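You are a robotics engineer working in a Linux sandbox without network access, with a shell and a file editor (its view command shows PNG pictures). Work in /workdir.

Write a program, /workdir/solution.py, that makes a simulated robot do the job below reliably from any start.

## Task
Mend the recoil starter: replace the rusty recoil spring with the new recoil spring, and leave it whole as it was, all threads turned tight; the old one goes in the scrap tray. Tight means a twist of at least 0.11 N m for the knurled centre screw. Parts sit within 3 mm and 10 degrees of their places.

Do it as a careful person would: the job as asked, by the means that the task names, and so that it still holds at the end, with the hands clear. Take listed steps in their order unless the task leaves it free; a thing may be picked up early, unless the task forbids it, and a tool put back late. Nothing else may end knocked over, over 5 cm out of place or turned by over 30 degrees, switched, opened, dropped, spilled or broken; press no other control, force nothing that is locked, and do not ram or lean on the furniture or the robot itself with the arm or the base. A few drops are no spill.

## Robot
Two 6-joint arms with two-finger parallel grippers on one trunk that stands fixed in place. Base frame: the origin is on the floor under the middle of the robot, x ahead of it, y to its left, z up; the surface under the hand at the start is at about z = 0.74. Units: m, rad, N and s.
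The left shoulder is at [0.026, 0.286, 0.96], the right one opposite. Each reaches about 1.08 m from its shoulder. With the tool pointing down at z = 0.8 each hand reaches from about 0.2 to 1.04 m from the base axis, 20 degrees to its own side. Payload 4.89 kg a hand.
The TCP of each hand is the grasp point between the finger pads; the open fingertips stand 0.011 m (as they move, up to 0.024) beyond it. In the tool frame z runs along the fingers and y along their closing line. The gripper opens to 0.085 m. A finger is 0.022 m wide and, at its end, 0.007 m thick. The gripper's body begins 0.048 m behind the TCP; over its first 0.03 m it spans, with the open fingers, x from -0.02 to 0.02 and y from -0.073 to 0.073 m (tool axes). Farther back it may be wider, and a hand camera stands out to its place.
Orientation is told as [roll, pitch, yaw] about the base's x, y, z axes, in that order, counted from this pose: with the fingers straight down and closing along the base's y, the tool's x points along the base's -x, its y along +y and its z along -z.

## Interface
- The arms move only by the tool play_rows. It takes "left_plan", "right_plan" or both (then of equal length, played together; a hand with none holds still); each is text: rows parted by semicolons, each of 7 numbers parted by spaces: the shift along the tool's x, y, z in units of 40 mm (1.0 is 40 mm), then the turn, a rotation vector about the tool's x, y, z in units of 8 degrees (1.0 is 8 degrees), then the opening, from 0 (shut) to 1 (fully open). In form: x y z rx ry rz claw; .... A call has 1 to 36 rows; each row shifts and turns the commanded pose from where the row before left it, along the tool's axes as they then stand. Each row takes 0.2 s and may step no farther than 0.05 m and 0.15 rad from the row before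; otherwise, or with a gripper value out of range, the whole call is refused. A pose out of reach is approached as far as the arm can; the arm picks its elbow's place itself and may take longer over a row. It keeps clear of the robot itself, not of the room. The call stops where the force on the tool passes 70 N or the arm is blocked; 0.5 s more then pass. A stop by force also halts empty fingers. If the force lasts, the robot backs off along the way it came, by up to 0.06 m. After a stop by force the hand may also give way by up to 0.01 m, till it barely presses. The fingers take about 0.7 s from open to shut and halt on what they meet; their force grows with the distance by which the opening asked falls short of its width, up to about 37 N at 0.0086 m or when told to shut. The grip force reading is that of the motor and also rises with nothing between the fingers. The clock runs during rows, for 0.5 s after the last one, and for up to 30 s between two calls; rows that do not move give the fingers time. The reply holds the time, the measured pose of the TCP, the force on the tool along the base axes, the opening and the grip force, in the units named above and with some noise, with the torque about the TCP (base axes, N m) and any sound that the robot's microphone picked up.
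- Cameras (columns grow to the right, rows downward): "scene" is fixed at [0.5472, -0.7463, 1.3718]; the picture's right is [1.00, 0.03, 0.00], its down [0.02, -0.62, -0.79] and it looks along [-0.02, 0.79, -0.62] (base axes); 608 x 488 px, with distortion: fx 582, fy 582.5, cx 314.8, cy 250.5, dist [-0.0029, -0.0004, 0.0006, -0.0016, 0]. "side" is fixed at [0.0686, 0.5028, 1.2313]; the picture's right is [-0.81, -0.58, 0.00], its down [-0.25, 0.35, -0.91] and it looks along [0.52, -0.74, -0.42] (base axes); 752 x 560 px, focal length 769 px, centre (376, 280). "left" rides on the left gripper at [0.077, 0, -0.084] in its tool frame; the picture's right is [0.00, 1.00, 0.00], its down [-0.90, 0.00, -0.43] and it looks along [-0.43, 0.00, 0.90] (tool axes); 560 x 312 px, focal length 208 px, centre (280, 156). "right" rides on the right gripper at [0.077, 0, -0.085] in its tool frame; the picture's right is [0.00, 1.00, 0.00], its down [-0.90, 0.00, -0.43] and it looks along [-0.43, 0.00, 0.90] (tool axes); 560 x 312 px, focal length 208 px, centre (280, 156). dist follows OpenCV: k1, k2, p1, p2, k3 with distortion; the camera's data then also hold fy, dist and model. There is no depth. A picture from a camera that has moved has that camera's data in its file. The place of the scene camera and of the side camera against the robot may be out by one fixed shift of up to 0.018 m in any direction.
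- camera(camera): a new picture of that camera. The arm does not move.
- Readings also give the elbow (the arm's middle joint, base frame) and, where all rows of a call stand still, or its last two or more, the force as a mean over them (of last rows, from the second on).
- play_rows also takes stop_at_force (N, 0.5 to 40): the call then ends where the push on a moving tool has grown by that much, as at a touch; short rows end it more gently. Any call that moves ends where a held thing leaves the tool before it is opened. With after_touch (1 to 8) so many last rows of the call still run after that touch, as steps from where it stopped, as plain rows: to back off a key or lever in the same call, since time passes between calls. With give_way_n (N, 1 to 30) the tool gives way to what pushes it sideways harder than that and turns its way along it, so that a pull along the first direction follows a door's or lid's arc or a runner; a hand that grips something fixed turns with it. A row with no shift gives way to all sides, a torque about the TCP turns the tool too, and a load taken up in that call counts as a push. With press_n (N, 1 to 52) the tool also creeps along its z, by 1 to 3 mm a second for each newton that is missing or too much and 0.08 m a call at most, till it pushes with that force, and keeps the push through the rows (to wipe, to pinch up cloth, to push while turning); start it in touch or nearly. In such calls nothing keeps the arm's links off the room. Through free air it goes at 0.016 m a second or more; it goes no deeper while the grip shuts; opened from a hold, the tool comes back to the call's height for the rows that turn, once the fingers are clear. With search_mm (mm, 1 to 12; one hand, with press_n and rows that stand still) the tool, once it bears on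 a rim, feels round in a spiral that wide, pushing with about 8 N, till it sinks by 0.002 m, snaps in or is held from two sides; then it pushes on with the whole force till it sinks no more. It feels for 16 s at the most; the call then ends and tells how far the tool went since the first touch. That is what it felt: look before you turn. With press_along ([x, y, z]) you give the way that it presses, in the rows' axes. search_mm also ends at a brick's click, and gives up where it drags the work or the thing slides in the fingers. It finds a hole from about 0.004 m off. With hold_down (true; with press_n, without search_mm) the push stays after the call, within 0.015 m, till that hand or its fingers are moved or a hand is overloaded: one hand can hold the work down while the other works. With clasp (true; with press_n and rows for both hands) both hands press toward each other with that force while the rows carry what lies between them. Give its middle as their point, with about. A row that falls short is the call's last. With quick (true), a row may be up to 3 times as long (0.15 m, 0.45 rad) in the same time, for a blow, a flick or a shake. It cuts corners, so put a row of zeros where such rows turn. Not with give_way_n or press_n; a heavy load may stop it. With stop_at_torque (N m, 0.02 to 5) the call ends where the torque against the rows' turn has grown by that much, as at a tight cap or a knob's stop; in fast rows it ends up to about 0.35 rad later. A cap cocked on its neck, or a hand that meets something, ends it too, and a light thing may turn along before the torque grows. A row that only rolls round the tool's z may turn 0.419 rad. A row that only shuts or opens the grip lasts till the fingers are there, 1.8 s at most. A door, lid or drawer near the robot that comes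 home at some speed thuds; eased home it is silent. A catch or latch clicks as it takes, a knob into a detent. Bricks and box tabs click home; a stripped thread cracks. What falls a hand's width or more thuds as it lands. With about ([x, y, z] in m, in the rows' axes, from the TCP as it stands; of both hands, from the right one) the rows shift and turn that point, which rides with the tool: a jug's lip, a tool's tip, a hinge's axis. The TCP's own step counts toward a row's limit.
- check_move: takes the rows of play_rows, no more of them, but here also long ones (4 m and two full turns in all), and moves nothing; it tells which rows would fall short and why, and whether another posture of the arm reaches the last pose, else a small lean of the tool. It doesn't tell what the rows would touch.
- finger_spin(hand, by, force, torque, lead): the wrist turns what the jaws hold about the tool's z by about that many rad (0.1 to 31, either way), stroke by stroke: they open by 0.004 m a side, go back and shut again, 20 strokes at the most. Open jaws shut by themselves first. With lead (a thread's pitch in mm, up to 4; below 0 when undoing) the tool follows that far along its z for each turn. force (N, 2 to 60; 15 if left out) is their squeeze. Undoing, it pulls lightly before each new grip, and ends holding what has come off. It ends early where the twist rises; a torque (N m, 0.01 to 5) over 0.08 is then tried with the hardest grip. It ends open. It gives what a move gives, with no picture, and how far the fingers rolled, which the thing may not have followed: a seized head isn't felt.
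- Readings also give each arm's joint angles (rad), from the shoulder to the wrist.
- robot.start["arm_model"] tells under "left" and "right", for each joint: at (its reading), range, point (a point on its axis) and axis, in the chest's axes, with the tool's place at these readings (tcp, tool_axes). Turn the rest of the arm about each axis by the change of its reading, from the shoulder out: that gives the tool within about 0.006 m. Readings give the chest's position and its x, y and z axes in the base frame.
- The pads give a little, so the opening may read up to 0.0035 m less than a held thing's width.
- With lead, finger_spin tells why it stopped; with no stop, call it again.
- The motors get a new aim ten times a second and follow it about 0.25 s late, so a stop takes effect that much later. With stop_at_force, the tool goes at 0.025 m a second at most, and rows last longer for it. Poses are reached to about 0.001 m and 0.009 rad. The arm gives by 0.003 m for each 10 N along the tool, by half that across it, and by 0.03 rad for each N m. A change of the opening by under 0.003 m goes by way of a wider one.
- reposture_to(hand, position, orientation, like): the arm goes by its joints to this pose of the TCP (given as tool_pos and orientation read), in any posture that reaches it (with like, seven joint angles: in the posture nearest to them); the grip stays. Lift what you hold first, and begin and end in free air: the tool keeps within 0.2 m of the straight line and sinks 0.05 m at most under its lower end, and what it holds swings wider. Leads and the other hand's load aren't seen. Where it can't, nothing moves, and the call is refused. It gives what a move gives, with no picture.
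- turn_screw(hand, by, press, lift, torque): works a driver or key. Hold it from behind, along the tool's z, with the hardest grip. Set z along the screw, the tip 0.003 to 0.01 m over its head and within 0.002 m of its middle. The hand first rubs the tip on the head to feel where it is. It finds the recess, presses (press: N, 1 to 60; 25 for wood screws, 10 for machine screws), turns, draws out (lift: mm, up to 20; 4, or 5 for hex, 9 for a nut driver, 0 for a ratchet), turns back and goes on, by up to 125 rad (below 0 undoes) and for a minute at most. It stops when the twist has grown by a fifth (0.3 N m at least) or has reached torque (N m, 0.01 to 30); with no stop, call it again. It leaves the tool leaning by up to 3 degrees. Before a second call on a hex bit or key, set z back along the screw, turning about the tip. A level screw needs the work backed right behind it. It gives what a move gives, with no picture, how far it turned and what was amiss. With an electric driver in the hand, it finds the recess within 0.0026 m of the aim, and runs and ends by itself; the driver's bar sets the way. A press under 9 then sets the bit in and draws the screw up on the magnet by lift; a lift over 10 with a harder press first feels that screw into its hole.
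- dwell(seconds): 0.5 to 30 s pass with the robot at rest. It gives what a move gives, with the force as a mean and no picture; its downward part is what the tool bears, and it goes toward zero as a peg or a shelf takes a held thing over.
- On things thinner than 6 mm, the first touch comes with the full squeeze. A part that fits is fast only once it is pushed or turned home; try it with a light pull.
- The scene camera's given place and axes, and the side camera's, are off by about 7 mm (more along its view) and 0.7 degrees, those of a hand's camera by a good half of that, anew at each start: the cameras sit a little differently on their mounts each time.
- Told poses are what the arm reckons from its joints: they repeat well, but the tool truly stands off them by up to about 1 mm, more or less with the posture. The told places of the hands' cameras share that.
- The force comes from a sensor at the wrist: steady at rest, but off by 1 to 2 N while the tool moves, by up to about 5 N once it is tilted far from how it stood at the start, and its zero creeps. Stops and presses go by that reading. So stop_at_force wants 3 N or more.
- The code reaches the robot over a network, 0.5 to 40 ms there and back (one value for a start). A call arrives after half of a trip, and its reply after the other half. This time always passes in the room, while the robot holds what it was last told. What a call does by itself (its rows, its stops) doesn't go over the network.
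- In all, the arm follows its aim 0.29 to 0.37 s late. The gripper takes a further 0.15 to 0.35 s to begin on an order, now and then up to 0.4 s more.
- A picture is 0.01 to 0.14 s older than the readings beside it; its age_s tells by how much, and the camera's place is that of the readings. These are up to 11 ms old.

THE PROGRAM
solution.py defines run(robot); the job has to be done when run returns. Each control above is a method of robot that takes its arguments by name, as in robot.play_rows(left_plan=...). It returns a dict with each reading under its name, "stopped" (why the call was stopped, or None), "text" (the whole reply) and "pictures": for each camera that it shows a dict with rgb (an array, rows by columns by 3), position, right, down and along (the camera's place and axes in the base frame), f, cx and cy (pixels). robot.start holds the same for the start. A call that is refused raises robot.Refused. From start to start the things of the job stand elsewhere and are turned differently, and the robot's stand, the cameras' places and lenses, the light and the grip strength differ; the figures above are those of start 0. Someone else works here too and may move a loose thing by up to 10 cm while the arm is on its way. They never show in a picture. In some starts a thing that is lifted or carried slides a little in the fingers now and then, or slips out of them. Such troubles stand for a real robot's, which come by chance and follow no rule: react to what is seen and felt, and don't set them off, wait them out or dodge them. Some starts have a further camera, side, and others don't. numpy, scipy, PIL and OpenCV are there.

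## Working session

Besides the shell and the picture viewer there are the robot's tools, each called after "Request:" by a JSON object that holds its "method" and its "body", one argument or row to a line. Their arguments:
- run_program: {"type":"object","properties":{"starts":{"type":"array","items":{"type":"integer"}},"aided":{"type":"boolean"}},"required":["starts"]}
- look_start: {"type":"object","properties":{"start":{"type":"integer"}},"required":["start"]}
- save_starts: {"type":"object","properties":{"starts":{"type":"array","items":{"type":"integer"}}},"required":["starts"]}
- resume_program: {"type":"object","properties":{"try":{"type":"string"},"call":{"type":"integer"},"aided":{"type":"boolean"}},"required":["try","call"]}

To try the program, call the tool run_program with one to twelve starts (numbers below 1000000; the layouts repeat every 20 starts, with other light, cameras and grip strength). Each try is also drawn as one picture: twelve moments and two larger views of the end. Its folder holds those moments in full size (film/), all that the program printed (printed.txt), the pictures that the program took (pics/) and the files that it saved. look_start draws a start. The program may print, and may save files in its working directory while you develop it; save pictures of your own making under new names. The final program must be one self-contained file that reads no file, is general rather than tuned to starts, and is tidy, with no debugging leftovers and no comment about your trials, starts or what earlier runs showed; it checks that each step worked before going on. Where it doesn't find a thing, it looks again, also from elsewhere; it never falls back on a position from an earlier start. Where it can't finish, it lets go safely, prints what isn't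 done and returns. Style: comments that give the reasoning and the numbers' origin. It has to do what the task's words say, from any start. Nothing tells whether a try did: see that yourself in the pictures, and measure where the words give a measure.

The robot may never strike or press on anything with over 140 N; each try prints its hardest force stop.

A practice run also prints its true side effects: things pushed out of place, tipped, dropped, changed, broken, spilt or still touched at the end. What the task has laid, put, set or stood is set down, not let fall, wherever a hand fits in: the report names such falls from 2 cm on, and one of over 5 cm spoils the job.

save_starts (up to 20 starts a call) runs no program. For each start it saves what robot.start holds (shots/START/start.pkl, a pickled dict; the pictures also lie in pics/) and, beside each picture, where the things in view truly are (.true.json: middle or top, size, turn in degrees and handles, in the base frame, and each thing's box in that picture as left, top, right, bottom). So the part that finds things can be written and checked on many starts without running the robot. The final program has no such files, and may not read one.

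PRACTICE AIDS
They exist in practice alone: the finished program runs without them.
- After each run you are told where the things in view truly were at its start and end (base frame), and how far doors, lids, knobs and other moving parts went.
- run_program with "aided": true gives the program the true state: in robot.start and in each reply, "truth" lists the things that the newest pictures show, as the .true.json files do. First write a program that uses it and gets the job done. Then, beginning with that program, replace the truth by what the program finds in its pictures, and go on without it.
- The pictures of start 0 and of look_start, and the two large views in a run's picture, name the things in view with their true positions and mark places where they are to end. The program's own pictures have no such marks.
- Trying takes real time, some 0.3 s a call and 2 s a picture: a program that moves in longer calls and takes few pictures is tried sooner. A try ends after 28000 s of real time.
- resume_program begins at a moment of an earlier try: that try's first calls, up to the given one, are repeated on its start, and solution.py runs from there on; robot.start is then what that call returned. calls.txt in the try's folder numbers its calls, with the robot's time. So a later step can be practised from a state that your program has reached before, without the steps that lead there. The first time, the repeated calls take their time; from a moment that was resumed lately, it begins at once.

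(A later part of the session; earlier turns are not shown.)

```bash
cd /workdir; ls; wc -l main.py; sed -n 1,330p main.py
```

```text
__pycache__
aided1.py
aided2.py
an.py
dev
geo.py
lib0.py
m.png
m2.png
main.py
mk.sh
mont.py
pics
pk.py
runs
shots
solution.py
start0
stat1.py
summ.py
v0.py
1315 main.py
"""Mend a recoil starter: swap its rusty recoil spring for the new one.

Everything in the starter is stacked on one upright post: spring, rope reel (with the
pawls and the friction coil riding on it), cam plate, knurled screw. One arm takes the
stack apart and builds it again, guided by its own hand camera and by touch.

Units are m, rad and N. The sizes and heights of the parts were measured on the starter
itself, by fitting their outlines in pictures from several sides. A part's place is the
middle of its underside (for the screw: of its head).
"""
import math
from collections import namedtuple

import cv2
import numpy as np
from scipy.optimize import minimize

BENCH_Z = 0.74
PLATE_Z = 0.7475        # the starter's green base plate
PLATE_HALF = 0.082
POST_TOP = 0.821
SOCKET_TOP = 0.762      # the socket of the wooden screw stand
TRAY_FLOOR = 0.7435
TRAY_HALF = (0.075, 0.06)
THREAD = 0.006          # how far the screw rises before it comes off
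PITCH_MM = 1.0
RISE_PER_RAD = PITCH_MM / 1000 / (2 * math.pi)
SHANK = 0.012

LOW_Z = 0.88            # fingertips pass 12 mm over the loosened screw
HIGH_Z = 1.12           # the hand passes over the leaflet, whose top is at 1.005
REACH = 0.88            # from the arm's first axis, tool down; the arm is straight at 0.92
TOUCH = 5               # well over the force sensor's 1 to 2 N of error in motion
TIGHT = 0.2             # N m: the 0.11 asked for, plus the thread's drag and the sensor's noise

LEAN_IN_CLUTTER = math.radians(35)  # the gripper's body still clears the starter's housing
LEAN_IN_LANE = math.radians(65)     # the gripper's body still clears the bench, with the camera on top
LEAN_BACK = math.radians(30)        # the other way round it is the camera that has to clear the bench

DOWN = np.diag([-1.0, 1.0, -1.0])   # the tool's axes at orientation [0, 0, 0]
UP = np.array([0.0, 0.0, 1.0])

# The hand camera's nominal seat in the tool frame; calibrate() finds the true one.
CAMERA_PLACE = np.array([0.077, 0.0, -0.0845])
CAMERA_AXES = np.array([[0, 1, 0], [-0.9022, 0, -0.4314], [-0.4314, 0, 0.9022]])


class Setback(Exception):
    """A step went wrong in a way that a fresh attempt can mend."""


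class GiveUp(Exception):
    """The job cannot be finished."""


# ---------------------------------------------------------------- geometry

def turn(vector):
    return cv2.Rodrigues(np.array(vector, float))[0]


def turn_vector(matrix):
    return cv2.Rodrigues(matrix)[0].ravel()


def about_z(angle):
    return turn(angle * UP)


def aslant(heading, angle):
    """The axes of an upright thing that has been tipped by angle toward heading."""
    return about_z(heading) @ turn([0, angle, 0])


def point(xy, z):
    return np.array([xy[0], xy[1], z], float)


def apart(a, b):
    """Distance seen from above."""
    return math.hypot(a[0] - b[0], a[1] - b[1])


def wrap(angle, period=2 * math.pi):
    return (angle + period / 2) % period - period / 2


def axes_of(pose):
    """A pose is x, y, z, the tilts about the base's x and y, and the yaw."""
    return turn([pose[3], pose[4], 0]) @ about_z(pose[5])


def slant_of(axes):
    """Toward where, and how far, a thing with these axes is tipped."""
    x, y, z = axes[:, 2]
    return math.atan2(y, x), math.atan2(math.hypot(x, y), z)


def pose_of(place, axes):
    heading, angle = slant_of(axes)
    tilt = angle * about_z(heading)[:, 1]
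    rest = turn(tilt).T @ axes
    return np.array([*place, *tilt[:2], math.atan2(rest[1, 0], rest[0, 0])])


def tip_reach(width):
    """How far the fingertips stand beyond the TCP: they swing on links 57 mm long."""
    sine = width / 0.1143 - 0.094
    return 0.011 + 0.05715 * (math.sqrt(1 - sine ** 2) - 0.759)


# ---------------------------------------------------------------- what things look like

# Each picture is scaled so that the bench has this colour, which takes out exposure and cast.
WOOD = np.array([170.0, 135.0, 103.0])

# Tests on r = log(red / green), y = log(green / blue) and v = log(green / the bench's green).
# The limits lie midway between the values measured on each thing and on its surroundings.
COLOURS = {
    "wood": lambda r, y, v: (abs(r - 0.23) < 0.07) & (abs(y - 0.28) < 0.11) & (abs(v) < 0.6),
    "not wood": lambda r, y, v: ~COLOURS["wood"](r, y, v),
    "dark": lambda r, y, v: (v < 0.1) & ~COLOURS["yellow"](r, y, v),
    "pine": lambda r, y, v: (abs(r - 0.135) < 0.07) & (abs(y - 0.32) < 0.07) & (v > -0.1),
    "green": lambda r, y, v: (r < -0.04) & (y > 0.04),
    "red": lambda r, y, v: (r > 0.33) & (y < 0.17),
    "rust": lambda r, y, v: (r > 0.33) & (abs(y - 0.31) < 0.16),
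    "blue": lambda r, y, v: r + y < -0.15,
    "yellow": lambda r, y, v: (y - 0.6 * r > 0.33) & (r > 0),
    "cream": lambda r, y, v: (abs(r) < 0.12) & (y < 0.25) & (v > 0.2) | COLOURS["burnt out"](r, y, v),
    "burnt out": lambda r, y, v: (abs(r) < 0.22) & (y < 0.2) & (v > 0.35),
    "grey": lambda r, y, v: (abs(r) < 0.11) & (abs(y) < 0.11) & (v < 0.3),
    "steel": lambda r, y, v: (abs(r) < 0.13) & (abs(y + 0.035) < 0.105),
    "shiny": lambda r, y, v: (abs(r) < 0.13) & (abs(y) < 0.14),     # takes on some of the colour round it
}


def tones(rgb):
    red, green, blue = np.moveaxis(np.log(np.maximum(rgb, 1)), -1, 0)
    return red - green, green - blue, green - math.log(WOOD[1])


def bench_colour(rgb):
    """The commonest shade of brown in a picture. A warm cast turns the floor and the fingers
    brownish too, but the bench is always warmer by 0.45, and so its pixels count six times as much."""
    r, y, _ = tones(rgb)
    brown = abs(r - y + 0.05) < 0.16    # which leaves out red, rust and yellow
    warmth = (r + y)[brown]
    counts, bins = np.histogram(warmth, 100, (0, 1), weights=np.exp(4 * warmth))
    peak = bins[np.convolve(counts, np.hanning(11), "same").argmax()]
    return np.median(rgb[brown][abs(warmth - peak) < 0.14], axis=0)


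# Points of an outline in the thing's own frame, with their outward directions. The colour
# weights give more inside than outside. Where a wall of the same colour faces the camera,
# the edge that shows is the wall's foot, lower by depth.
Outline = namedtuple("Outline", "points outward weights depth")

# A part's body is a stack of these, which is how it is known when it does not lie level.
Cylinder = namedtuple("Cylinder", "colour radius bottom top")


def edge(points, outward, weights, depth):
    return Outline(points, outward, np.tile(weights, (len(points), 1)), np.full(len(points), depth))


def circle(radius, z, weights, depth=0.0, count=48, centre=(0, 0)):
    angles = np.linspace(0, 2 * math.pi, count, endpoint=False)
    outward = np.c_[np.cos(angles), np.sin(angles), np.zeros(count)]
    return edge(point(centre, z) + radius * outward, outward, weights, depth)


def rectangle(half_x, half_y, z, weights, depth=0.0, straight=0.9):
    along, one = np.linspace(-straight, straight, 20), np.ones(20)
    points = np.c_[half_x * np.r_[one, -one, along, along], half_y * np.r_[along, along, one, -one], np.full(80, z)]
    return edge(points, np.repeat([[1, 0, 0], [-1, 0, 0], [0, 1, 0], [0, -1, 0]], 20, 0), weights, depth)


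class Thing:
    """rings: (colour, inner radius, outer radius, share) as seen from above at the height face.
    At least that share of the ring has the colour; a share below zero asks for other colours.
    period: the turn after which the outline repeats, or 0 for a round one."""

    def __init__(self, name, face, rings, edges, period=0.0, support=0.6):
        self.name, self.face, self.rings, self.period, self.support = name, face, rings, period, support
        self.outline = Outline(*map(np.concatenate, zip(*edges)))


class Part(Thing):
    """A part of the stack. seat: its height in the starter. width: its size where it is gripped.
    grip: the height of the TCP over it then, with the fingertips 2 mm or more clear of what is below.
    body: its cylinders, from the bottom up."""

    def __init__(self, name, seat, width, grip, body, **looks):
        super().__init__(name, **looks)
        self.seat, self.width, self.grip = seat, width, grip
        self.opening = width + 0.014
        self.body = [Cylinder(*cylinder) for cylinder in body]
        self.widest = max(self.body, key=lambda cylinder: cylinder.radius)
        self.handle = min(self.body, key=lambda cylinder: abs(2 * cylinder.radius - width))
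        self.radius, self.middle = self.widest.radius, (self.widest.bottom + self.widest.top) / 2
        self.square = 0.003 / self.radius   # a tilt that moves its rim by under 3 mm does not show in its outline
        self.rims = np.array([[circle(radius, z, (0, 0, 0), count=24).points for z in heights]
                              for _, radius, *heights in body]).reshape(len(body), -1, 3)

    def rims_at(self, pose):
        """Points round both ends of each cylinder."""
        return pose[:3] + self.rims @ axes_of(pose).T

    def hang(self, pose):
        """How far its lowest point is under its place."""
        return pose[2] - self.rims_at(pose)[..., 2].min()


STARTER = Thing(
    "starter", 0.035, period=math.pi / 2, support=0.45,
    rings=[("cream", 0.034, 0.046, 0.4), ("red", 0.052, 0.072, 0.15), ("green", 0.072, 0.085, 0.4)],
    edges=[rectangle(PLATE_HALF, PLATE_HALF, PLATE_Z - BENCH_Z, (-1, 1, 0), 0.005),
           circle(0.062, 0.042, (1, -1, 0), 0.034),                     # the housing's rim
           circle(0.0523, 0.041, (0, 1, 0)),                            # the reel
           circle(0.027, 0.071, (-2, 0, 1), 0.002, count=32)])          # the cam plate
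STAND = Thing(
    "screw stand", 0.0085, period=math.pi / 2,
    rings=[("pine", 0.013, 0.026, 0.5), ("pine", 0.045, 0.055, -0.6)],
    edges=[rectangle(0.03, 0.03, 0.0085, (0, 1, 0)), circle(0.0034, SOCKET_TOP - BENCH_Z, (-1, 0, 0), count=12)]
    + [circle(0.0033, 0.01, (-1, 0, 0), count=10, centre=(x, y)) for x in (-0.023, 0.023) for y in (-0.023, 0.023)])
TRAY = Thing(
    "scrap tray", 0.02, period=math.pi,
    rings=[("grey", 0.03, 0.055, 0.7), ("grey", 0.105, 0.115, -0.55)],
    edges=[rectangle(*TRAY_HALF, 0.028, (-1, 0, 1), 0.022, straight=0.75)])
NEW_SPRING = Part(
    "new spring", seat=0.754, width=0.052, grip=0.0255, face=0.013,
    body=[("shiny", 0.026, 0, 0.013), ("blue", 0.023, 0.013, 0.013), ("shiny", 0.01, 0.013, 0.013)],
    rings=[("blue", 0.012, 0.021, 0.5), ("blue", 0.03, 0.04, -0.8)],
    edges=[circle(0.0234, 0.0133, (-1, 0, 0.3)), circle(0.0094, 0.0133, (1, 0, -0.3), count=24)])
OLD_SPRING = Part(
    "rusty spring", seat=0.754, width=0.052, grip=0.0255, face=0.011, support=0.15,
    body=[("rust", 0.026, 0, 0.013)],
    rings=[("rust", 0.012, 0.025, 0.5), ("rust", 0.033, 0.04, -0.7)],
    edges=[circle(0.0262, 0.0125, (0.6, 0.6, -1.8), 0.012), circle(0.019, 0.0125, (-1, 0, 0), count=24)])
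REEL = Part(
    "rope reel", seat=0.767, width=0.056, grip=0.039, face=0.014,
    body=[("cream", 0.052, 0, 0.014), ("cream", 0.028, 0.014, 0.026)],
    rings=[("cream", 0.036, 0.049, 0.6), ("yellow", 0.0, 0.035, 0.06), ("cream", 0.058, 0.068, -0.6)],
    edges=[circle(0.0523, 0.014, (0, 0.5, 0.5), count=72)])
COIL = Part(
    "friction coil", seat=0.793, width=0.02, grip=0.0325, face=0.014,
    body=[("not wood", 0.01, 0, 0.016)],
    rings=[("not wood", 0.0, 0.01, 0.5), ("wood", 0.02, 0.027, 0.6)],
    edges=[circle(0.0098, 0.0153, (0, 0, 1), count=24), circle(0.0076, 0.0153, (0, 0, -1), count=24)])
CAM_PLATE = Part(
    "cam plate", seat=0.809, width=0.026, grip=0.029, face=0.003, support=0.5,
    body=[("steel", 0.027, 0, 0.0026), ("steel", 0.013, 0.0026, 0.012)],
    rings=[("steel", 0.013, 0.024, 0.7), ("grey", 0.032, 0.04, -0.6)],
    edges=[circle(0.0268, 0.0026, (-1.6, 0, 1), 0.0016)])
SCREW = Part(
    "centre screw", seat=0.822, width=0.024, grip=0.0255, face=0.01, support=0.45,
    body=[("shiny", 0.003, -SHANK, 0), ("yellow", 0.012, 0, 0.014)],
    rings=[("yellow", 0.0, 0.01, 0.6), ("yellow", 0.02, 0.027, -0.75)],
    edges=[circle(0.0114, 0.0137, (0.5, 0.3, -1.3), 0.0134)])


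# ---------------------------------------------------------------- seeing

class View:
    """A picture from the hand camera. The camera is placed from the tool's own reading,
    so that what is seen and where the hand goes share one frame. mount is the turn and
    the shift of the camera off its nominal seat."""

    def __init__(self, picture, tcp, axes, width, mount):
        rgb = cv2.GaussianBlur(picture["rgb"].astype(np.float32), (0, 0), 0.6) + 4
        self.rgb = (rgb * WOOD / bench_colour(rgb)).astype(np.float32)
        self.origin, self.frame = tcp + axes @ CAMERA_PLACE, CAMERA_AXES @ axes.T
        self.focal, self.middle = picture["f"], np.array([picture["cx"], picture["cy"]]) - 0.5
        self.mount = mount
        self.clear = self.past_fingers(tcp, axes, width)
        shades = tones(self.rgb)
        self.has = {colour: cv2.morphologyEx(np.uint8(test(*shades)), cv2.MORPH_CLOSE, np.ones((5, 5))) > 0
                    for colour, test in COLOURS.items()}    # with the holes that glare leaves filled in

    def pixels(self, points, mount=None):
        mount = self.mount if mount is None else mount
        ahead = ((points - self.origin) @ self.frame.T - mount[3:]) @ turn(mount[:3])
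        return ahead[..., :2] / np.maximum(ahead[..., 2:], 1e-3) * self.focal + self.middle

    def past_fingers(self, tcp, axes, width):
        """The mask of the pixels that the gripper leaves free."""
        clear = np.zeros(self.rgb.shape[:2], np.uint8)
        clear[3:-25, 3:-3] = 1
        tip = tip_reach(width)
        finger = np.array([[0.013, -0.001, tip + 0.002], [0.013, 0.01, tip + 0.002], [0.015, 0.014, tip - 0.035],
                           [0.019, 0.04, tip - 0.045], [0.021, 0.065, -0.06], [0.02, -0.003, -0.06],
                           [-0.013, -0.002, tip - 0.04], [-0.013, -0.001, tip]]) + [0, width / 2, 0]
        for side in (-1, 1):
            corners = self.pixels(tcp + (finger * [1, side, 1]) @ axes.T)
            cv2.fillPoly(clear, [np.round(corners).astype(np.int32)], 0)
        return clear

    def hide(self, part, pose):
        """Leave out what a held part covers."""
        hull = cv2.convexHull(np.round(self.pixels(part.rims_at(pose).reshape(-1, 3))).astype(np.int32))
        cv2.fillConvexPoly(self.clear, hull, 0)
        cv2.polylines(self.clear, [hull], True, 0, 12)      # and 3 mm round it

    @staticmethod
    def sample(image, at):
        at = at.astype(np.float32)
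        return cv2.remap(image, at[..., 0], at[..., 1], cv2.INTER_LINEAR)

    def edges(self, at, normals, weights, reach):
        """Look across an outline for the steepest fall of its colour, to a part of a pixel."""
        steps = np.arange(-reach - 1, reach + 1.01, 0.25)
        profile = (self.sample(self.rgb, at[:, None] + normals[:, None] * steps[:, None]) * weights[:, None]).sum(-1)
        fall, steps = profile[:, :-6] - profile[:, 6:], steps[3:-3]
        best, most = fall.argmax(1), fall.max(1)
        share = np.clip(fall - 0.7 * most[:, None], 0, None) * (abs(steps - steps[best, None]) < 1.6)
        found = at + normals * ((share * steps).sum(1) / np.maximum(share.sum(1), 1e-9))[:, None]
        seen = self.sample(self.clear, found[None])[0] > 0
        return found, seen, seen & (most > 6) & (best > 0) & (best < len(steps) - 1)

    def snap(self, at, normals, weights, reach):
        """Shift a whole outline to where it matches the picture best."""
        shifts = np.mgrid[-reach:reach + 1:2, -reach:reach + 1:2].reshape(2, -1).T
        tried = at + shifts[:, None]
        fall = self.sample(self.rgb, tried - 2 * normals) - self.sample(self.rgb, tried + 2 * normals)
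        match = np.tanh((fall * weights).sum(-1) / 40) * self.sample(self.clear, tried)
        return tried[match.sum(1).argmax()]


class Plan:
    """A view redrawn as seen from straight above, true to scale at the height z."""
```

```bash
cd /workdir; sed -n 330,700p main.py
```

```text
    """A view redrawn as seen from straight above, true to scale at the height z."""

    def __init__(self, view, centre, half, z, cell=0.002):
        steps = np.arange(-half, half + cell / 2, cell)
        self.cell = cell
        self.xy = np.stack(np.meshgrid(centre[0] + steps, centre[1] + steps, indexing="ij"), -1)
        at = view.pixels(np.dstack([self.xy, np.full(self.xy.shape[:2], z)]))
        self.seen = view.sample(view.clear, at) > 0
        self.tones = tones(view.sample(view.rgb, at))

    def has(self, colour):
        return COLOURS[colour](*self.tones) & self.seen

    def distance(self, xy):
        return np.linalg.norm(self.xy - np.asarray(xy)[:2], axis=-1)

    def matches(self, rings, count=3):
        """The places that show this pattern of coloured rings, the best first."""
        score = np.ones(self.seen.shape)
        for colour, inner, outer, share in rings:
            steps = np.arange(-round(outer / self.cell), round(outer / self.cell) + 1) * self.cell
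            radius = np.hypot(steps, steps[:, None])
            ring = ((radius >= inner) & (radius <= outer)).astype(np.float32)
            wanted = self.has(colour) if share > 0 else self.seen & ~self.has(colour)
            hit, seen = (cv2.filter2D(mask.astype(np.float32), -1, ring / ring.sum(), borderType=cv2.BORDER_CONSTANT)
                         for mask in (wanted, self.seen))
            found = hit / np.maximum(seen, 0.55)
            score *= found * (found >= abs(share))
        for _ in range(count):
            if not score.any():
                return
            xy = self.xy.reshape(-1, 2)[score.argmax()]
            yield xy
            score[self.distance(xy) < 0.025] = 0


def outline_in(view, outline, pose):
    """The outline's points, outward and along directions, in the base frame."""
    axes = axes_of(pose)
    points, outward = pose[:3] + outline.points @ axes.T, outline.outward @ axes.T
    facing = np.clip(((view.origin - points) * outward).sum(1) / 0.002, 0, 1)
    return points - np.outer(facing * outline.depth, axes[:, 2]), outward, np.cross(axes[:, 2], outward)


def fit(views, thing, guess, spread, reaches=(5, 3, 2), snap=0, calibrate=False):
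    """Move a thing's pose until its outline lies on the edges in the views.

    spread tells how far each number of the guess may be out; 0 holds it. With calibrate the
    camera's mount is fitted too (it is off by some 5 mm and 0.01 rad) and stored in the views.
    Gives the pose and its support: the share of the outline in sight that is within a pixel of an edge.
    """
    outline, mount = thing.outline, views[0].mount
    guess, state = np.r_[guess, np.zeros(6)], np.r_[guess, mount]
    spread = np.r_[spread, np.repeat([0.01, 0.005], 3) * calibrate]
    free = spread > 0

    def misses(state):
        return np.concatenate([
            ((view.pixels(outline_in(view, outline, state)[0], state[6:]) - found) * normals).sum(1)[good]
            for view, (normals, found, _, good) in zip(views, marks)])

    for index, reach in enumerate(reaches):
        marks = []
        for view in views:
            points, outward, along = outline_in(view, outline, state)
            at, out, on = (view.pixels(points + 1e-4 * way, state[6:]) for way in (0, outward, along))
            normals = (on - at)[:, ::-1] * [1, -1]
            normals *= (np.sign(((out - at) * normals).sum(1)) / (np.linalg.norm(normals, axis=1) + 1e-12))[:, None]
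            if snap and index == 0:
                at = view.snap(at, normals, outline.weights, snap)
            marks.append((normals, *view.edges(at, normals, outline.weights, reach)))
        # A Gauss-Newton step, in units of the spread; far-off edges lose their say (Cauchy weights).
        left = misses(state)
        slope = np.array([misses(state + step / 100) - left for step in np.diag(spread)[free]]).T * 100
        pull = (guess - state)[free] / spread[free]
        change = np.zeros(len(pull))
        for scale in [10 * reach] + 7 * [max(0.4, reach / 5)]:
            weighted = slope.T / (scale ** 2 + (left + slope @ change) ** 2)
            change = np.linalg.solve(weighted @ slope + np.eye(len(pull)), pull - weighted @ left)
        state[free] += change * spread[free]
    mount[:] = state[6:]
    in_sight = max(sum(seen.sum() for _, _, seen, _ in marks), 0.4 * len(outline.points) * len(views))
    return state[:6], (abs(misses(state)) < 1).sum() / in_sight


def detect(view, thing, near, within, z=BENCH_Z):
    """The pose of a thing that rests level at the height z, at most so far from near; or None."""
    plan = Plan(view, near, within + thing.rings[-1][2] + 0.006, z + thing.face)
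    yaws = np.arange(0, thing.period, math.pi / 12) if thing.period else [0.0]
    # The rings place a thing with corners only to about 20 mm, so its fit starts from all round.
    asides = [(0, 0), (0.015, 0), (-0.015, 0), (0, 0.015), (0, -0.015)] if thing.period else [(0, 0)]
    spread = [0.01, 0.01, 0, 0, 0, 0.2 * bool(thing.period)]
    # From high up a part is 20 pixels across and glare eats its edges; the close look settles it.
    needed = thing.support / 2 if isinstance(thing, Part) and view.origin[2] > HIGH_Z else thing.support
    for xy in plan.matches(thing.rings):
        pose, support = max((fit([view], thing, [*(xy + aside), z, 0, 0, yaw], spread, snap=8)
                             for aside in asides for yaw in yaws), key=lambda result: result[1])
        if support >= needed and apart(pose, near) <= within:
            return pose
    return None


def likeness(views, part, pose):
    """How well a part drawn at pose matches the views, from 0 to 1: the share of the drawing that has
    its colours, times the share of a 4 pixel margin round it that does not have its main colour."""
    rims, axis = part.rims_at(pose), axes_of(pose)[:, 2]
    counts, area = np.zeros(4), 1.0
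    for view in views:
        at = view.pixels(rims)
        corner, end = np.clip([at.min((0, 1)) - 6, at.max((0, 1)) + 7], 0, view.clear.shape[::-1]).astype(int)
        window = np.s_[corner[1]:end[1], corner[0]:end[0]]
        clear = view.clear[window] > 0
        if not clear.any():
            continue
        hulls = [cv2.convexHull((16 * (points - corner)).astype(np.int32)) for points in at]
        area += max(map(cv2.contourArea, hulls)) / 16 ** 2
        drawn = np.zeros(clear.shape, np.uint8)
        from_above = (view.origin - pose[:3]) @ axis > part.body[-1].bottom
        for index in range(len(hulls))[::1 if from_above else -1]:      # the nearest last
            cv2.fillConvexPoly(drawn, hulls[index], index + 1, shift=4)
        right = np.choose(drawn, [False] + [view.has[cylinder.colour][window] for cylinder in part.body])
        margin = (cv2.dilate(drawn, np.ones((9, 9))) > 0) & (drawn == 0)
        counts += [np.count_nonzero(mask & clear)
                   for mask in (right, drawn > 0, margin & ~view.has[part.widest.colour][window], margin)]
    # What the fingers hide is left out, as long as that is less than a third.
    return counts[0] / max(counts[1], area / 1.5) * counts[2] / max(counts[3], 1)


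def lumps(views, part, near, within, ruled_out):
    """The places in space where two or more views agree on a lump of about the part's size and colours."""
    colours = {cylinder.colour for cylinder in part.body if cylinder.radius > part.radius / 2}
    heights, scores = BENCH_Z + np.arange(0.006, 0.09, 0.01), []
    for z in heights:
        plans = [Plan(view, near, within, z) for view in views]
        seen = sum(plan.seen for plan in plans)
        agree = sum(np.any([plan.has(colour) for colour in colours], 0) for plan in plans)
        solid = ((agree == seen) & (seen > 1)).astype(np.float32)
        inner, outer = (cv2.GaussianBlur(solid, (0, 0), size * part.radius / plans[0].cell) for size in (0.6, 1.2))
        scores.append(inner - outer)
    scores = np.array(scores)
    for place in ruled_out:
        scores[:, plans[0].distance(place) < 0.04] = 0
    for _ in range(6):
        level, *cell = np.unravel_index(scores.argmax(), scores.shape)
        if scores.max() < 0.05:
            return
        place = point(plans[0].xy[tuple(cell)], heights[level])
        yield place
        scores[:, plans[0].distance(place) < 1.5 * part.radius] = 0


def fallen_pose(views, part, near, within, ruled_out=()):
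    """The pose of a part that may lie any way up, and its likeness."""

    def posed(middle, axes, change=np.zeros(5)):
        axes = axes @ turn([*change[3:], 0])
        pose = pose_of(middle + change[:3] - part.middle * axes[:, 2], axes)
        pose[2] = max(pose[2], BENCH_Z + part.hang(pose))
        return pose

    def cost(pose):
        # Things rest low rather than hover, so height costs a little.
        return 3 * (pose[2] - part.hang(pose)) - likeness(views, part, pose)

    def refined(pose):
        axes = axes_of(pose)
        middle = pose[:3] + part.middle * axes[:, 2]
        steps = np.vstack([np.zeros(5), np.diag(3 * [part.radius / 4] + 2 * [0.3])])
        best = minimize(lambda change: cost(posed(middle, axes, change)), steps[0],
                        method="Nelder-Mead", options={"initial_simplex": steps, "maxfev": 120})
        return posed(middle, axes, best.x)

    eighths = np.arange(8) * math.pi / 4
    tilts = eighths[:2] / 2 if part is REEL else eighths[:5]    # a reel that has gone right over is past saving
    ways = [aslant(heading, tilt) for tilt in tilts for heading in eighths[:8 if 0 < tilt < 3 else 1]]
    poses = [posed(middle, axes) for middle in lumps(views, part, near, within, ruled_out) for axes in ways]
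    if not poses:
        return None, 0.0
    for keep in (16, 5, 2):
        poses = [refined(pose) for pose in sorted(poses, key=cost)[:keep]]
    pose = min(poses, key=cost)
    return pose, likeness(views, part, pose)


def pawl_yaw(view, reel):
    """The direction of the line through the two yellow pawls, whose tops are 0.038 over the reel's underside."""
    plan = Plan(view, reel, 0.034, reel[2] + 0.038, cell=0.0005)
    spots = plan.xy[plan.has("yellow")]
    if len(spots) < 400:    # a third of one pawl
        raise Setback("the pawls are not to be seen on the reel")
    (xx, xy), (_, yy) = np.cov(spots.T)
    return math.atan2(2 * xy, xx - yy) / 2


def riders(view, reel):
    """Whether both pawls, 0.018 from its middle, are on a reel that is off the post; and whether the coil is."""
    plan = Plan(view, reel, 0.025, reel[2] + 0.04, cell=0.001)
    across, along = np.moveaxis((plan.xy - reel[:2]) @ about_z(reel[5])[:2, :2], -1, 0)
    pawls = [plan.has("yellow")[(abs(across - side) < 0.004) & (abs(along) < 0.012)].mean() for side in (-0.018, 0.018)]
    # Sighted from the side, the coil's dark mouth covers 0.4 or more of this spot; the bare hub leaves 0.15 dark.
    plan = Plan(view, reel, 0.006, reel[2] + 0.044, cell=0.0005)
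    return min(pawls) > 0.35, plan.has("dark")[plan.distance(reel) < 0.006].mean() > 0.27


def coil_pose(views, rough):
    """The coil is about as long as it is wide, so its outline does not tell how it lies. Standing, it
    shows a bright ring; on its side it shows its turns as stripes, 3.2 mm apart along its axis."""
    middle = rough[:3] + COIL.middle * axes_of(rough)[:, 2]
    standing = detect(views[1], COIL, middle, 0.01)
    if standing is not None:
        return standing
    plans = [Plan(view, middle, 0.014, BENCH_Z + 0.018, cell=0.0005) for view in views]

    def stripes(axes):
        wave = np.exp(2j * math.pi * (plans[0].xy @ axes[:2, 2]) / 0.0032 - (plans[0].distance(middle) / 0.007) ** 2)
        return sum(abs((wave * plan.tones[2]).sum()) for plan in plans)

    axes = max((aslant(heading, math.pi / 2) for heading in np.arange(0, math.pi, 0.05)), key=stripes)
    return pose_of(point(middle, BENCH_Z + COIL.radius) - COIL.middle * axes[:, 2], axes)


def cam_pose(views, rough):
    """A cam plate that stands on its hub has the outline of one that hovers upright.
    It is known by its rim, which is then level and as high over the bench as the hub is long."""
    disc, hub = CAM_PLATE.body
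    z = BENCH_Z + hub.top - disc.top
    rim, support = fit(views, CAM_PLATE, [*rough[:2], z, 0, 0, 0], [0.01, 0.01, 0.01, 0.2, 0.2, 0], snap=8)
    on_its_hub = support > 0.6 and abs(rim[2] - z) < 0.0012 and slant_of(axes_of(rim))[1] < 0.07
    return pose_of(point(rim, BENCH_Z + hub.top), aslant(0, math.pi)) if on_its_hub else rough


def roomy_yaw(view, part, pose):
    """The yaw of the hand at which both open fingers come down over bare bench."""
    plan = Plan(view, pose, 0.07, BENCH_Z)
    offset, bare = plan.xy - pose[:2], plan.has("wood")

    def room(yaw):
        across, along = np.moveaxis(abs(offset @ about_z(yaw)[:2, :2]), -1, 0)
        under = (across < 0.016) & (along > part.radius + 0.005) & (along < part.radius + 0.032) & plan.seen
        return bare[under].mean() - 0.05 * abs(yaw) if under.any() else 0

    return max(np.radians(np.arange(-90, 91, 15)), key=room)


def fallen_grip(part, pose, axes, later_up):
    """Where the TCP goes to take a fallen part with the tool's axes so, and how wide the part is there.
    later_up is the direction that will point up when the part is put down."""
    rims = part.rims_at(pose)
    from_its_top = axes_of(pose)[:, 2] @ axes[:, 2] < -0.8
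    held = rims[part.body.index(part.handle if from_its_top else part.widest)]
    across = (held if from_its_top else rims.reshape(-1, 3)) @ axes[:, 1]
    width = np.ptp(across)
    tip = held.mean(0) + 0.006 * axes[:, 2]     # the pads reach past its middle
    tip += axes[:, 1] * (across.min() + width / 2 - tip @ axes[:, 1])
    # The corners of the open fingertips stay 2.5 mm over what the part rests on, now and later.
    # The screw will rest by its head, and under a hub lies the disc that it stands on.
    resting = held if from_its_top or part is SCREW else rims
    for up, bottom in ((later_up, (resting @ later_up).min()), (UP, rims[..., 2].min())):
        corner = tip @ up - abs(up @ axes[:, :2]) @ [0.011, width / 2 + 0.014]
        tip += up * max(0, bottom + 0.0025 - corner)
    return tip - tip_reach(width) * axes[:, 2], width


# ---------------------------------------------------------------- moving

class Arm:
    def __init__(self, robot, hand):
        self.robot, self.hand, self.reading = robot, hand, robot.start
        model = robot.start["arm_model"][hand]
        self.base = np.add(robot.start["chest position"], model["point"][0])[:2]
        self.wrist_sign = np.sign(np.dot(model["axis"][-1], model["tool_axes"][2]))
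        self.side = np.sign(self.base[1])
        self.claw = 1.0
        self.mount = np.zeros(6)
        self.aim = self.tcp, self.axes      # the commanded pose, from which rows count

    def read(self, name):
        return np.array(self.reading[f"{self.hand}_{name}"])

    @property
    def tcp(self):
        return self.read("tool_pos")

    @property
    def axes(self):
        roll, pitch, yaw = self.read("orientation")
        return about_z(yaw) @ turn([0, pitch, 0]) @ turn([roll, 0, 0]) @ DOWN

    @property
    def width(self):
        return float(self.read("grip_width"))

    def bearing(self, xy):
        return math.atan2(xy[1] - self.base[1], xy[0] - self.base[0])

    def within(self, xy, reach):
        """xy, drawn in toward the arm's base if it lies farther out than reach."""
        return self.base + (np.asarray(xy)[:2] - self.base) * min(1, reach / apart(xy, self.base))

    def plan(self, rows):
        return {f"{self.hand}_plan": ";".join(" ".join(f"{v:.5f}" for v in [*row, self.claw]) for row in rows)}

    def play(self, rows, **options):
        """Gives why the rows were stopped, or None."""
        for first in range(0, len(rows), 36):
            self.reading = self.robot.play_rows(**self.plan(rows[first:first + 36]), **options)
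            if self.reading["stopped"]:
                self.aim = self.tcp, self.axes
                break
        return self.reading["stopped"]

    def rows_to(self, tcp, axes, step):
        start, facing = self.aim
        change = facing.T @ axes
        roll = math.atan2(change[1, 0] - change[0, 1], change[0, 0] + change[1, 1])
        swing = turn_vector(change @ about_z(-roll))
        # Roll the way round that does not cross the wrist's stop, which lies near half a turn.
        wrist = self.read("joint angles")[-1]
        roll = self.wrist_sign * (np.clip(wrap(wrist + self.wrist_sign * roll), -3, 3) - wrist)
        count = max(1, math.ceil(max(np.linalg.norm(tcp - start) / step, (abs(roll) + np.linalg.norm(swing)) / 0.14)))
        stages = [facing @ turn(swing * k / count) @ about_z(roll * k / count) for k in range(count + 1)]
        return [[*(a.T @ (tcp - start) / count / 0.04), *(turn_vector(a.T @ b) / math.radians(8))]
                for a, b in zip(stages, stages[1:])]

    def move(self, tcp, axes=None, step=0.03, guard=None):
        """Go in a straight line and come to rest. guard ends the move at a touch of that force."""
        axes = self.aim[1] if axes is None else axes
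        options = {"stop_at_force": guard} if guard else {}
        stopped = self.play(self.rows_to(tcp, axes, 0.005 if guard else step) + 2 * [6 * [0]], **options)
        if not stopped:
            # The joints hunt by half a millimetre about their aim, so a reading counts only by half.
            trust = 0.5 if np.linalg.norm(self.tcp - tcp) < 0.0015 else 1.0
            self.aim = tcp + trust * (self.tcp - tcp), axes @ turn(trust * turn_vector(axes.T @ self.axes))
        elif not guard:
            raise Setback(stopped)
        return stopped

    def move_to_height(self, z, **options):
        return self.move(point(self.aim[0], z), **options)

    def settle(self, tcp, axes):
        """A short move that has to end well within the 1 mm of play that the parts have."""
        for _ in range(3):
            if self.move(tcp, axes, guard=TOUCH):
                raise Setback("something is in the way")
            if apart(self.tcp, tcp) < 0.0004:
                break

    def travel(self, tcp, axes):
        """Up first and down last, so that the crossing is at the greater height."""
        if tcp[2] > self.tcp[2] + 0.002:
            self.move_to_height(tcp[2])
        self.move(point(tcp, max(tcp[2], self.aim[0][2])), axes)
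        if tcp[2] < self.tcp[2] - 0.002:
            self.move(tcp, axes)

    def reaches(self, tcp, axes):
        return "every row is in reach" in self.robot.check_move(**self.plan(self.rows_to(tcp, axes, 0.15)))["text"]

    def grip(self, width):
        self.claw = min(1.0, width / 0.085)
        self.play([6 * [0]])

    def feel_for_hole(self):
        self.play(4 * [6 * [0]], press_n=8, search_mm=3.5, press_along=(-UP @ self.axes).tolist())
        self.aim = self.tcp, self.axes

    def spin(self, angle, force, torque):
        """Turn the screw between the fingers, following its thread. Gives how far the fingers rolled."""
        self.reading = self.robot.finger_spin(hand=self.hand, by=angle, force=force, torque=torque,
                                              lead=math.copysign(PITCH_MM, angle))
```

```bash
cd /workdir; sed -n 700,1030p main.py
```

```text
                                              lead=math.copysign(PITCH_MM, angle))
        self.aim = self.tcp, self.axes
        self.claw = 0.0 if self.read("finger_force") > 5 else self.width / 0.085
        return abs(self.reading.get("fingers rolled", 0.0))

    def look(self):
        picture = self.robot.camera(camera=self.hand)["pictures"][self.hand]
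        return View(picture, self.tcp, self.axes, self.width, self.mount)


# ---------------------------------------------------------------- the job

# A part in the fingers: its place and its axes in the tool frame, and the opening that it fills.
Grip = namedtuple("Grip", "part place axes width")


class Job:
    def __init__(self, robot):
        self.arm, self.idle = Arm(robot, "left"), Arm(robot, "right")
        self.post = self.stand = self.tray = None
        self.seen = {}          # part -> where it was last seen or left
        self.spots = {}         # part -> its spot on the bench
        self.bench = None       # cells of the bench, and how much bare room lies round each
        self.held = None
        self.reel_yaw = None    # how the reel was turned in the starter
        self.coil_rides = True  # whether the coil goes along on the reel
        self.jolted = False     # whether moving the reel has met with a setback
        self.raised = 0.0       # how far the screw stands off its seat, reckoned from the turns

    def steps(self):
        return [
            ("find the starter, the screw stand, the tray and the new spring", self.survey),
            ("undo the centre screw", self.unscrew),
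            ("put the screw in its stand", lambda: self.shift(SCREW, self.into_stand)),
            ("take the cam plate off", lambda: self.shift(CAM_PLATE, self.onto_bench)),
            ("take the reel off", lambda: self.shift(REEL, self.onto_bench)),
            ("put the rusty spring in the scrap tray", lambda: self.shift(OLD_SPRING, self.into_tray)),
            ("fit the new spring", lambda: self.shift(NEW_SPRING, self.onto_post)),
            ("put the reel back", lambda: self.shift(REEL, self.onto_post)),
            ("see that the friction coil is on the post", self.coil_home),
            ("put the cam plate back", lambda: self.shift(CAM_PLATE, self.onto_post)),
            ("put the screw back and turn it tight", self.screw_home),
        ]

    # ------------------------------------------------------------ finding things

    def look_down(self, xy, yaw=0.0):
        self.arm.travel(point(self.arm.within(xy, REACH), LOW_Z), about_z(yaw) @ DOWN)
        return self.arm.look()

    def views_from_high(self, near):
        """Views of the bench, first about near and then from elsewhere, each with the spot it is aimed at."""
        arm = self.arm
        arm.grip(0.085)
        for ahead, aside in [(0, 0), (-0.2, 0), (0.2, 0), (0, -0.3), (0, 0.3), (-0.2, -0.3), (0.2, -0.3)]:
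            spot = np.add(near[:2], [ahead, aside * arm.side])
            # Keep 0.3 m off the idle hand and short of the wall behind the bench; the lens is wide enough.
            xy = arm.within([max(spot[0], 0.3), arm.side * max(arm.side * spot[1], -0.25)], 0.76)
            yaw = arm.bearing(spot) if apart(xy, spot) > 0.1 else 0
            arm.travel(point(xy, HIGH_Z), about_z(yaw) @ DOWN)
            yield arm.look(), spot

    def seek(self, thing, near):
        for view, spot in self.views_from_high(near):
            pose = detect(view, thing, spot, 0.4)
            if pose is not None:
                return pose
        raise Setback(f"the {thing.name} is nowhere to be seen")

    def rests(self, part, near):
        """Where a part may stand upright: about which spot, how far from it, and at what height."""
        rests = [(self.post, 0.006, part.seat + THREAD * (part is SCREW))]
        if part is OLD_SPRING:
            rests.append((self.tray, 0.05, TRAY_FLOOR))
        return rests + [(self.stand, 0.006, SOCKET_TOP) if part is SCREW else (near, 0.2, BENCH_Z)]

    def locate(self, part):
        """An upright part's pose and the view that shows it, with the hand over it."""
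        for _ in range(3):
            near = self.seen[part]
            view = self.look_down(near)
            # One picture has no depth, so each thing that the part may rest on is tried.
            poses = (detect(view, part, *rest) for rest in self.rests(part, near))
            pose = next((pose for pose in poses if pose is not None), None)
            if pose is None:
                break
            self.seen[part] = pose
            if apart(pose, near) < 0.02:
                return pose, view
        raise Setback(f"the {part.name} does not stand where it was")

    def beyond(self, xy):
        """How far xy lies past the post, toward the tall leaflet."""
        return (np.asarray(xy)[..., :2] - self.post) @ self.post / np.linalg.norm(self.post)

    def may_lie(self, part, pose):
        """Whether a find is worth following: no known look-alike, in reach and short of the leaflet."""
        if part is SCREW and apart(pose, self.post) < 0.03 and pose[2] < CAM_PLATE.seat:
            return False    # a pawl
        if part is COIL and apart(pose, self.stand) < 0.04:
            return False    # the screw
        return apart(pose, self.tray) < 0.1 or (apart(pose, self.arm.base) < REACH + 0.03 and self.beyond(pose) < 0.12)

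    def leads(self, part):
        """Where to look closely for a lost part: where it was, then whatever looks like it from high up."""
        near = self.seen[part]
        yield near
        views, ruled_out = [], []
        for view, _ in self.views_from_high(near):
            views.append(view)
            pose, alike = fallen_pose(views, part, near, 0.4, ruled_out)
            if alike > 0.35:
                ruled_out.append(pose)
                if self.may_lie(part, pose):
                    yield pose

    def hunt(self, part):
        """The pose of a part that may lie any way up, seen from three sides, and one of the views."""
        self.arm.grip(0.085)
        for near in self.leads(part):
            for _ in range(4):
                xy = near[:2] - max(0, self.beyond(near) - 0.08) * self.post / np.linalg.norm(self.post)
                views = [self.look_down(xy, yaw) for yaw in (-math.pi / 2, 0, math.pi / 2)]
                pose, alike = fallen_pose(views, part, near, 0.15)
                if alike < 0.35 or not self.may_lie(part, pose):
                    break
                if apart(pose, near) < 0.03:
                    # A part scores over 0.6 and the corner of a larger thing up to 0.5; for the coil,
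                    # which has no colour of its own, the figures are 0.72 and 0.65.
                    if alike < (0.68 if part is COIL else 0.55):
                        break
                    if part in (COIL, CAM_PLATE):
                        pose = (coil_pose if part is COIL else cam_pose)(views, pose)
                    self.seen[part] = pose
                    return pose, views[1]
                near = pose
        raise GiveUp(f"the {part.name} is nowhere to be seen within reach")

    def room_in_tray(self, xy):
        """How far xy is inside the tray's walls, along its length and along its width."""
        return TRAY_HALF - abs((xy[:2] - self.tray[:2]) @ about_z(self.tray[5])[:2, :2])

    def lies_in_tray(self, part):
        pose, view = self.hunt(part)
        tray = detect(view, TRAY, self.tray, 0.15)
        self.tray = self.tray if tray is None else tray
        return tray is not None and self.room_in_tray(pose).min() > 0.015   # nearer the wall it would hang over it

    def survey(self):
        for arm in (self.arm, self.idle):
            arm.move_to_height(max(HIGH_Z, arm.tcp[2]))
        self.park(self.idle)
        starter = self.seek(STARTER, (0.6, 0.1))
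        if starter[1] * self.arm.side < -0.05:      # better reached by the other arm
            self.arm, self.idle = self.idle, self.arm
            self.park(self.idle)
        self.post = starter[:2]
        stand = self.seek(STAND, self.post)
        self.calibrate(starter, stand)
        self.seen = {part: self.post for part in (SCREW, CAM_PLATE, REEL, OLD_SPRING)}
        self.seen[COIL] = front = self.post - [0.1, 0]      # where to begin, should it ever have to be looked for
        self.bench = self.map_bench(front)
        self.tray = self.seek(TRAY, self.stand)
        self.seen[NEW_SPRING] = self.seek(NEW_SPRING, front)

    @staticmethod
    def park(arm):
        arm.travel(np.array([0.45, 0.55 * arm.side, HIGH_Z + 0.03]), DOWN)

    def calibrate(self, starter, stand):
        """Find the post and the camera's mount together. The starter is fixed, so whatever
        seems to move as the wrist turns over it, or as the hand steps aside, is the mount's error."""
        arm = self.arm
        views = [self.look_down(starter)]
        starter, _ = fit(views, STARTER, starter, [0.02, 0.02, 0, 0, 0, 0.1], snap=24)
        for yaw in (math.pi / 2, -math.pi / 2):
            arm.travel(point(starter, LOW_Z - 0.01), about_z(yaw) @ DOWN)
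            views.append(arm.look())
        views.append(self.look_down((starter[:2] + 2 * stand[:2]) / 3))
        starter, support = fit(views, STARTER, starter, [0.02, 0.02, 0, 0, 0, 0.1], (8, 5, 3, 2, 2), 24, calibrate=True)
        stand = detect(self.look_down(stand), STAND, stand, 0.03)
        if support < 0.6 or stand is None:
            arm.mount[:] = 0
            raise Setback("the close views do not bear out the view from high up")
        self.post, self.stand = starter[:2], stand[:2]

    def map_bench(self, near):
        """Cells of the bench, and how much bare room lies round each."""
        view, spot = next(self.views_from_high(near))
        plan = Plan(view, spot, 0.5, BENCH_Z, cell=0.005)
        bare = cv2.medianBlur(plan.has("wood").astype(np.uint8), 3)     # knots in the wood are no obstacle
        return plan.xy, cv2.distanceTransform(np.pad(bare, 1), cv2.DIST_L2, 5)[1:-1, 1:-1] * plan.cell

    def roomy_spot(self, xy, room, needed):
        """The cell near the starter that has room for the open hand, on the robot's side of the leaflet."""
        reach = np.linalg.norm(xy - self.arm.base, axis=-1)
        cost = np.linalg.norm(xy - self.post, axis=-1) + 2 * np.maximum(self.beyond(xy) + 0.03, 0)
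        cost += 10 * np.maximum(0.1 - room, 0)
        cost[(room < needed) | (reach < 0.3) | (reach > REACH)] = np.inf
        if np.isinf(cost.min()):
            raise GiveUp("there is no room on the bench")
        return xy.reshape(-1, 2)[cost.argmin()]

    def bench_spot(self, part):
        if part not in self.spots:
            xy, room = self.bench
            self.spots[part] = self.roomy_spot(xy, room, part.radius + 0.02)
            np.minimum(room, np.linalg.norm(xy - self.spots[part], axis=-1) - part.radius, out=room)
        return self.spots[part]

    def find_lane(self):
        """A spot in front of the starter where the hand can lean far over to the middle of the bench
        and some way back: bare from 0.13 m on the arm's side of it to 0.19 m on the other."""
        xy, room = self.map_bench(self.post - [0.25, 0])
        room = np.min([np.roll(room, int(cells * self.arm.side), 1) for cells in (-12, 0, 12, 24)], 0)
        far_enough = np.linalg.norm(xy - self.arm.base, axis=-1) > 0.37     # leaning back folds the arm
        return self.roomy_spot(xy, room * far_enough * (xy[..., 0] < self.post[0] - 0.15), 0.04)

    # ------------------------------------------------------------ holding things

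    def close_on(self, part, pose):
        self.arm.grip(0)
        axes = self.arm.axes
        self.held = Grip(part, axes.T @ (pose[:3] - self.arm.tcp), axes.T @ axes_of(pose), part.width)

    def holding(self):
        """The pads give by up to 3.5 mm. Fingers that have lost a part may shut on the post, 14 mm thick."""
        return self.held is not None and -0.004 < self.arm.width - self.held.width < 0.003

    def check_grip(self):
        if not self.holding():
            raise Setback(f"the {self.held.part.name} is not in the fingers")

    def held_pose(self):
        return pose_of(self.arm.tcp + self.arm.axes @ self.held.place, self.arm.axes @ self.held.axes)

    def hand_for(self, place, axes):
        """The pose of the tool that gives the held part this place and these axes."""
        tool = axes @ self.held.axes.T
        return place - tool @ self.held.place, tool

    def reach_for(self, part, tcp, axes, short):
        """The last 20 mm to a part, along the fingers; they may stop so much short of their aim."""
        arm = self.arm
        arm.settle(tcp - 0.02 * axes[:, 2], axes)
        arm.move(tcp, axes, guard=TOUCH)
        if (tcp - arm.tcp) @ axes[:, 2] > short:
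            raise Setback(f"the fingers met something on their way down to the {part.name}")

    def take(self, part):
        arm = self.arm
        arm.grip(part.opening)
        pose, view = self.locate(part)
        if part is REEL:    # the fingers go on its hub, between the pawls
            yaw = pawl_yaw(view, pose)
        elif pose[2] == TRAY_FLOOR:     # they close along the nearest wall
            yaw = wrap(self.tray[5] + self.room_in_tray(pose).argmin() * math.pi / 2, math.pi)
        else:
            yaw = roomy_yaw(view, part, pose) if pose[2] == BENCH_Z else 0.0
        # Look again from just above: that is twice as exact, and shows whether it is still there.
        arm.move(point(pose, LOW_Z), about_z(yaw) @ DOWN)
        arm.settle(pose[:3] + (part.grip + 0.035) * UP, about_z(yaw) @ DOWN)
        view = arm.look()
        if part is not COIL:        # from so near, each of its turns looks like its rim
            pose = detect(view, part, pose, 0.008, pose[2])
        if pose is None:
            raise Setback(f"the {part.name} is no longer where it was")
        if part is OLD_SPRING and apart(pose, self.post) < 0.006:
            pose[:2] = self.post    # rust on red shows poorly, and the post holds it true
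        pose[5] = yaw + wrap(pawl_yaw(view, pose) - yaw, math.pi) if part is REEL else yaw
        if part is REEL and self.reel_yaw is None:
            self.reel_yaw = pose[5]
        if part is REEL and pose[2] == BENCH_Z:
            pawls_show, coil_shows = riders(view, pose)
            if not pawls_show:
                raise GiveUp("a pawl has come off the rope reel")
            if self.coil_rides and (self.jolted or not coil_shows):
                self.take_coil_off(pose)
                return self.take(part)
        self.reach_for(part, pose[:3] + part.grip * UP, axes_of(pose) @ DOWN, short=0.003)
        self.close_on(part, pose)
        self.check_grip()

    def take_coil_off(self, reel):
        """After a jolt the coil may stand anywhere between the pawls, or be gone. The fingers
        find out by shutting there, and from then on the coil is moved by itself."""
        self.coil_rides = False
        pose = reel + [0, 0, COIL.seat - REEL.seat, 0, 0, 0]
        self.reach_for(COIL, pose[:3] + COIL.grip * UP, axes_of(reel) @ DOWN, short=0.003)
        self.close_on(COIL, pose)
        if self.holding():
            self.shift(COIL, self.onto_bench)
        self.held = None
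        self.withdraw()

    def lift(self):
        """Straight up, feeling for a snag, till the part passes 12 mm over the post."""
        part, pose = self.held.part, self.held_pose()
        rise = POST_TOP + 0.012 + part.hang(pose) - pose[2]
        if rise > 0.002:
            stopped = self.arm.move_to_height(self.arm.aim[0][2] + rise, guard=3 * TOUCH)
            self.check_grip()
            if stopped:
                raise Setback(f"the {part.name} does not lift freely")

    def carry(self, xy, axes=None):
        """Bring the held part over xy, level unless axes are given.
        It goes gently, as the pawls and the coil lie loose on the reel."""
        self.lift()
        now = self.held_pose()
        self.arm.move(*self.hand_for(point(xy, now[2]), about_z(now[5]) if axes is None else axes), step=0.02)
        self.check_grip()

    def lower(self, z):
        """Down till the part bears on something. Gives how far above z its place is then."""
        self.arm.move_to_height(self.arm.tcp[2] - (self.held_pose()[2] - z) - 0.005, guard=TOUCH)
        self.check_grip()
        return self.held_pose()[2] - z

    def lower_onto(self, floor):
        return self.lower(floor + self.held.part.hang(self.held_pose()))

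    def let_go(self, width):
        if self.held is not None:
            self.seen[self.held.part] = self.held_pose()
        self.held = None
        self.arm.grip(width)

    def release(self):
        self.let_go(self.held.width + 0.014)
        self.arm.move(self.arm.tcp - 0.035 * self.arm.axes[:, 2], guard=2 * TOUCH)
```

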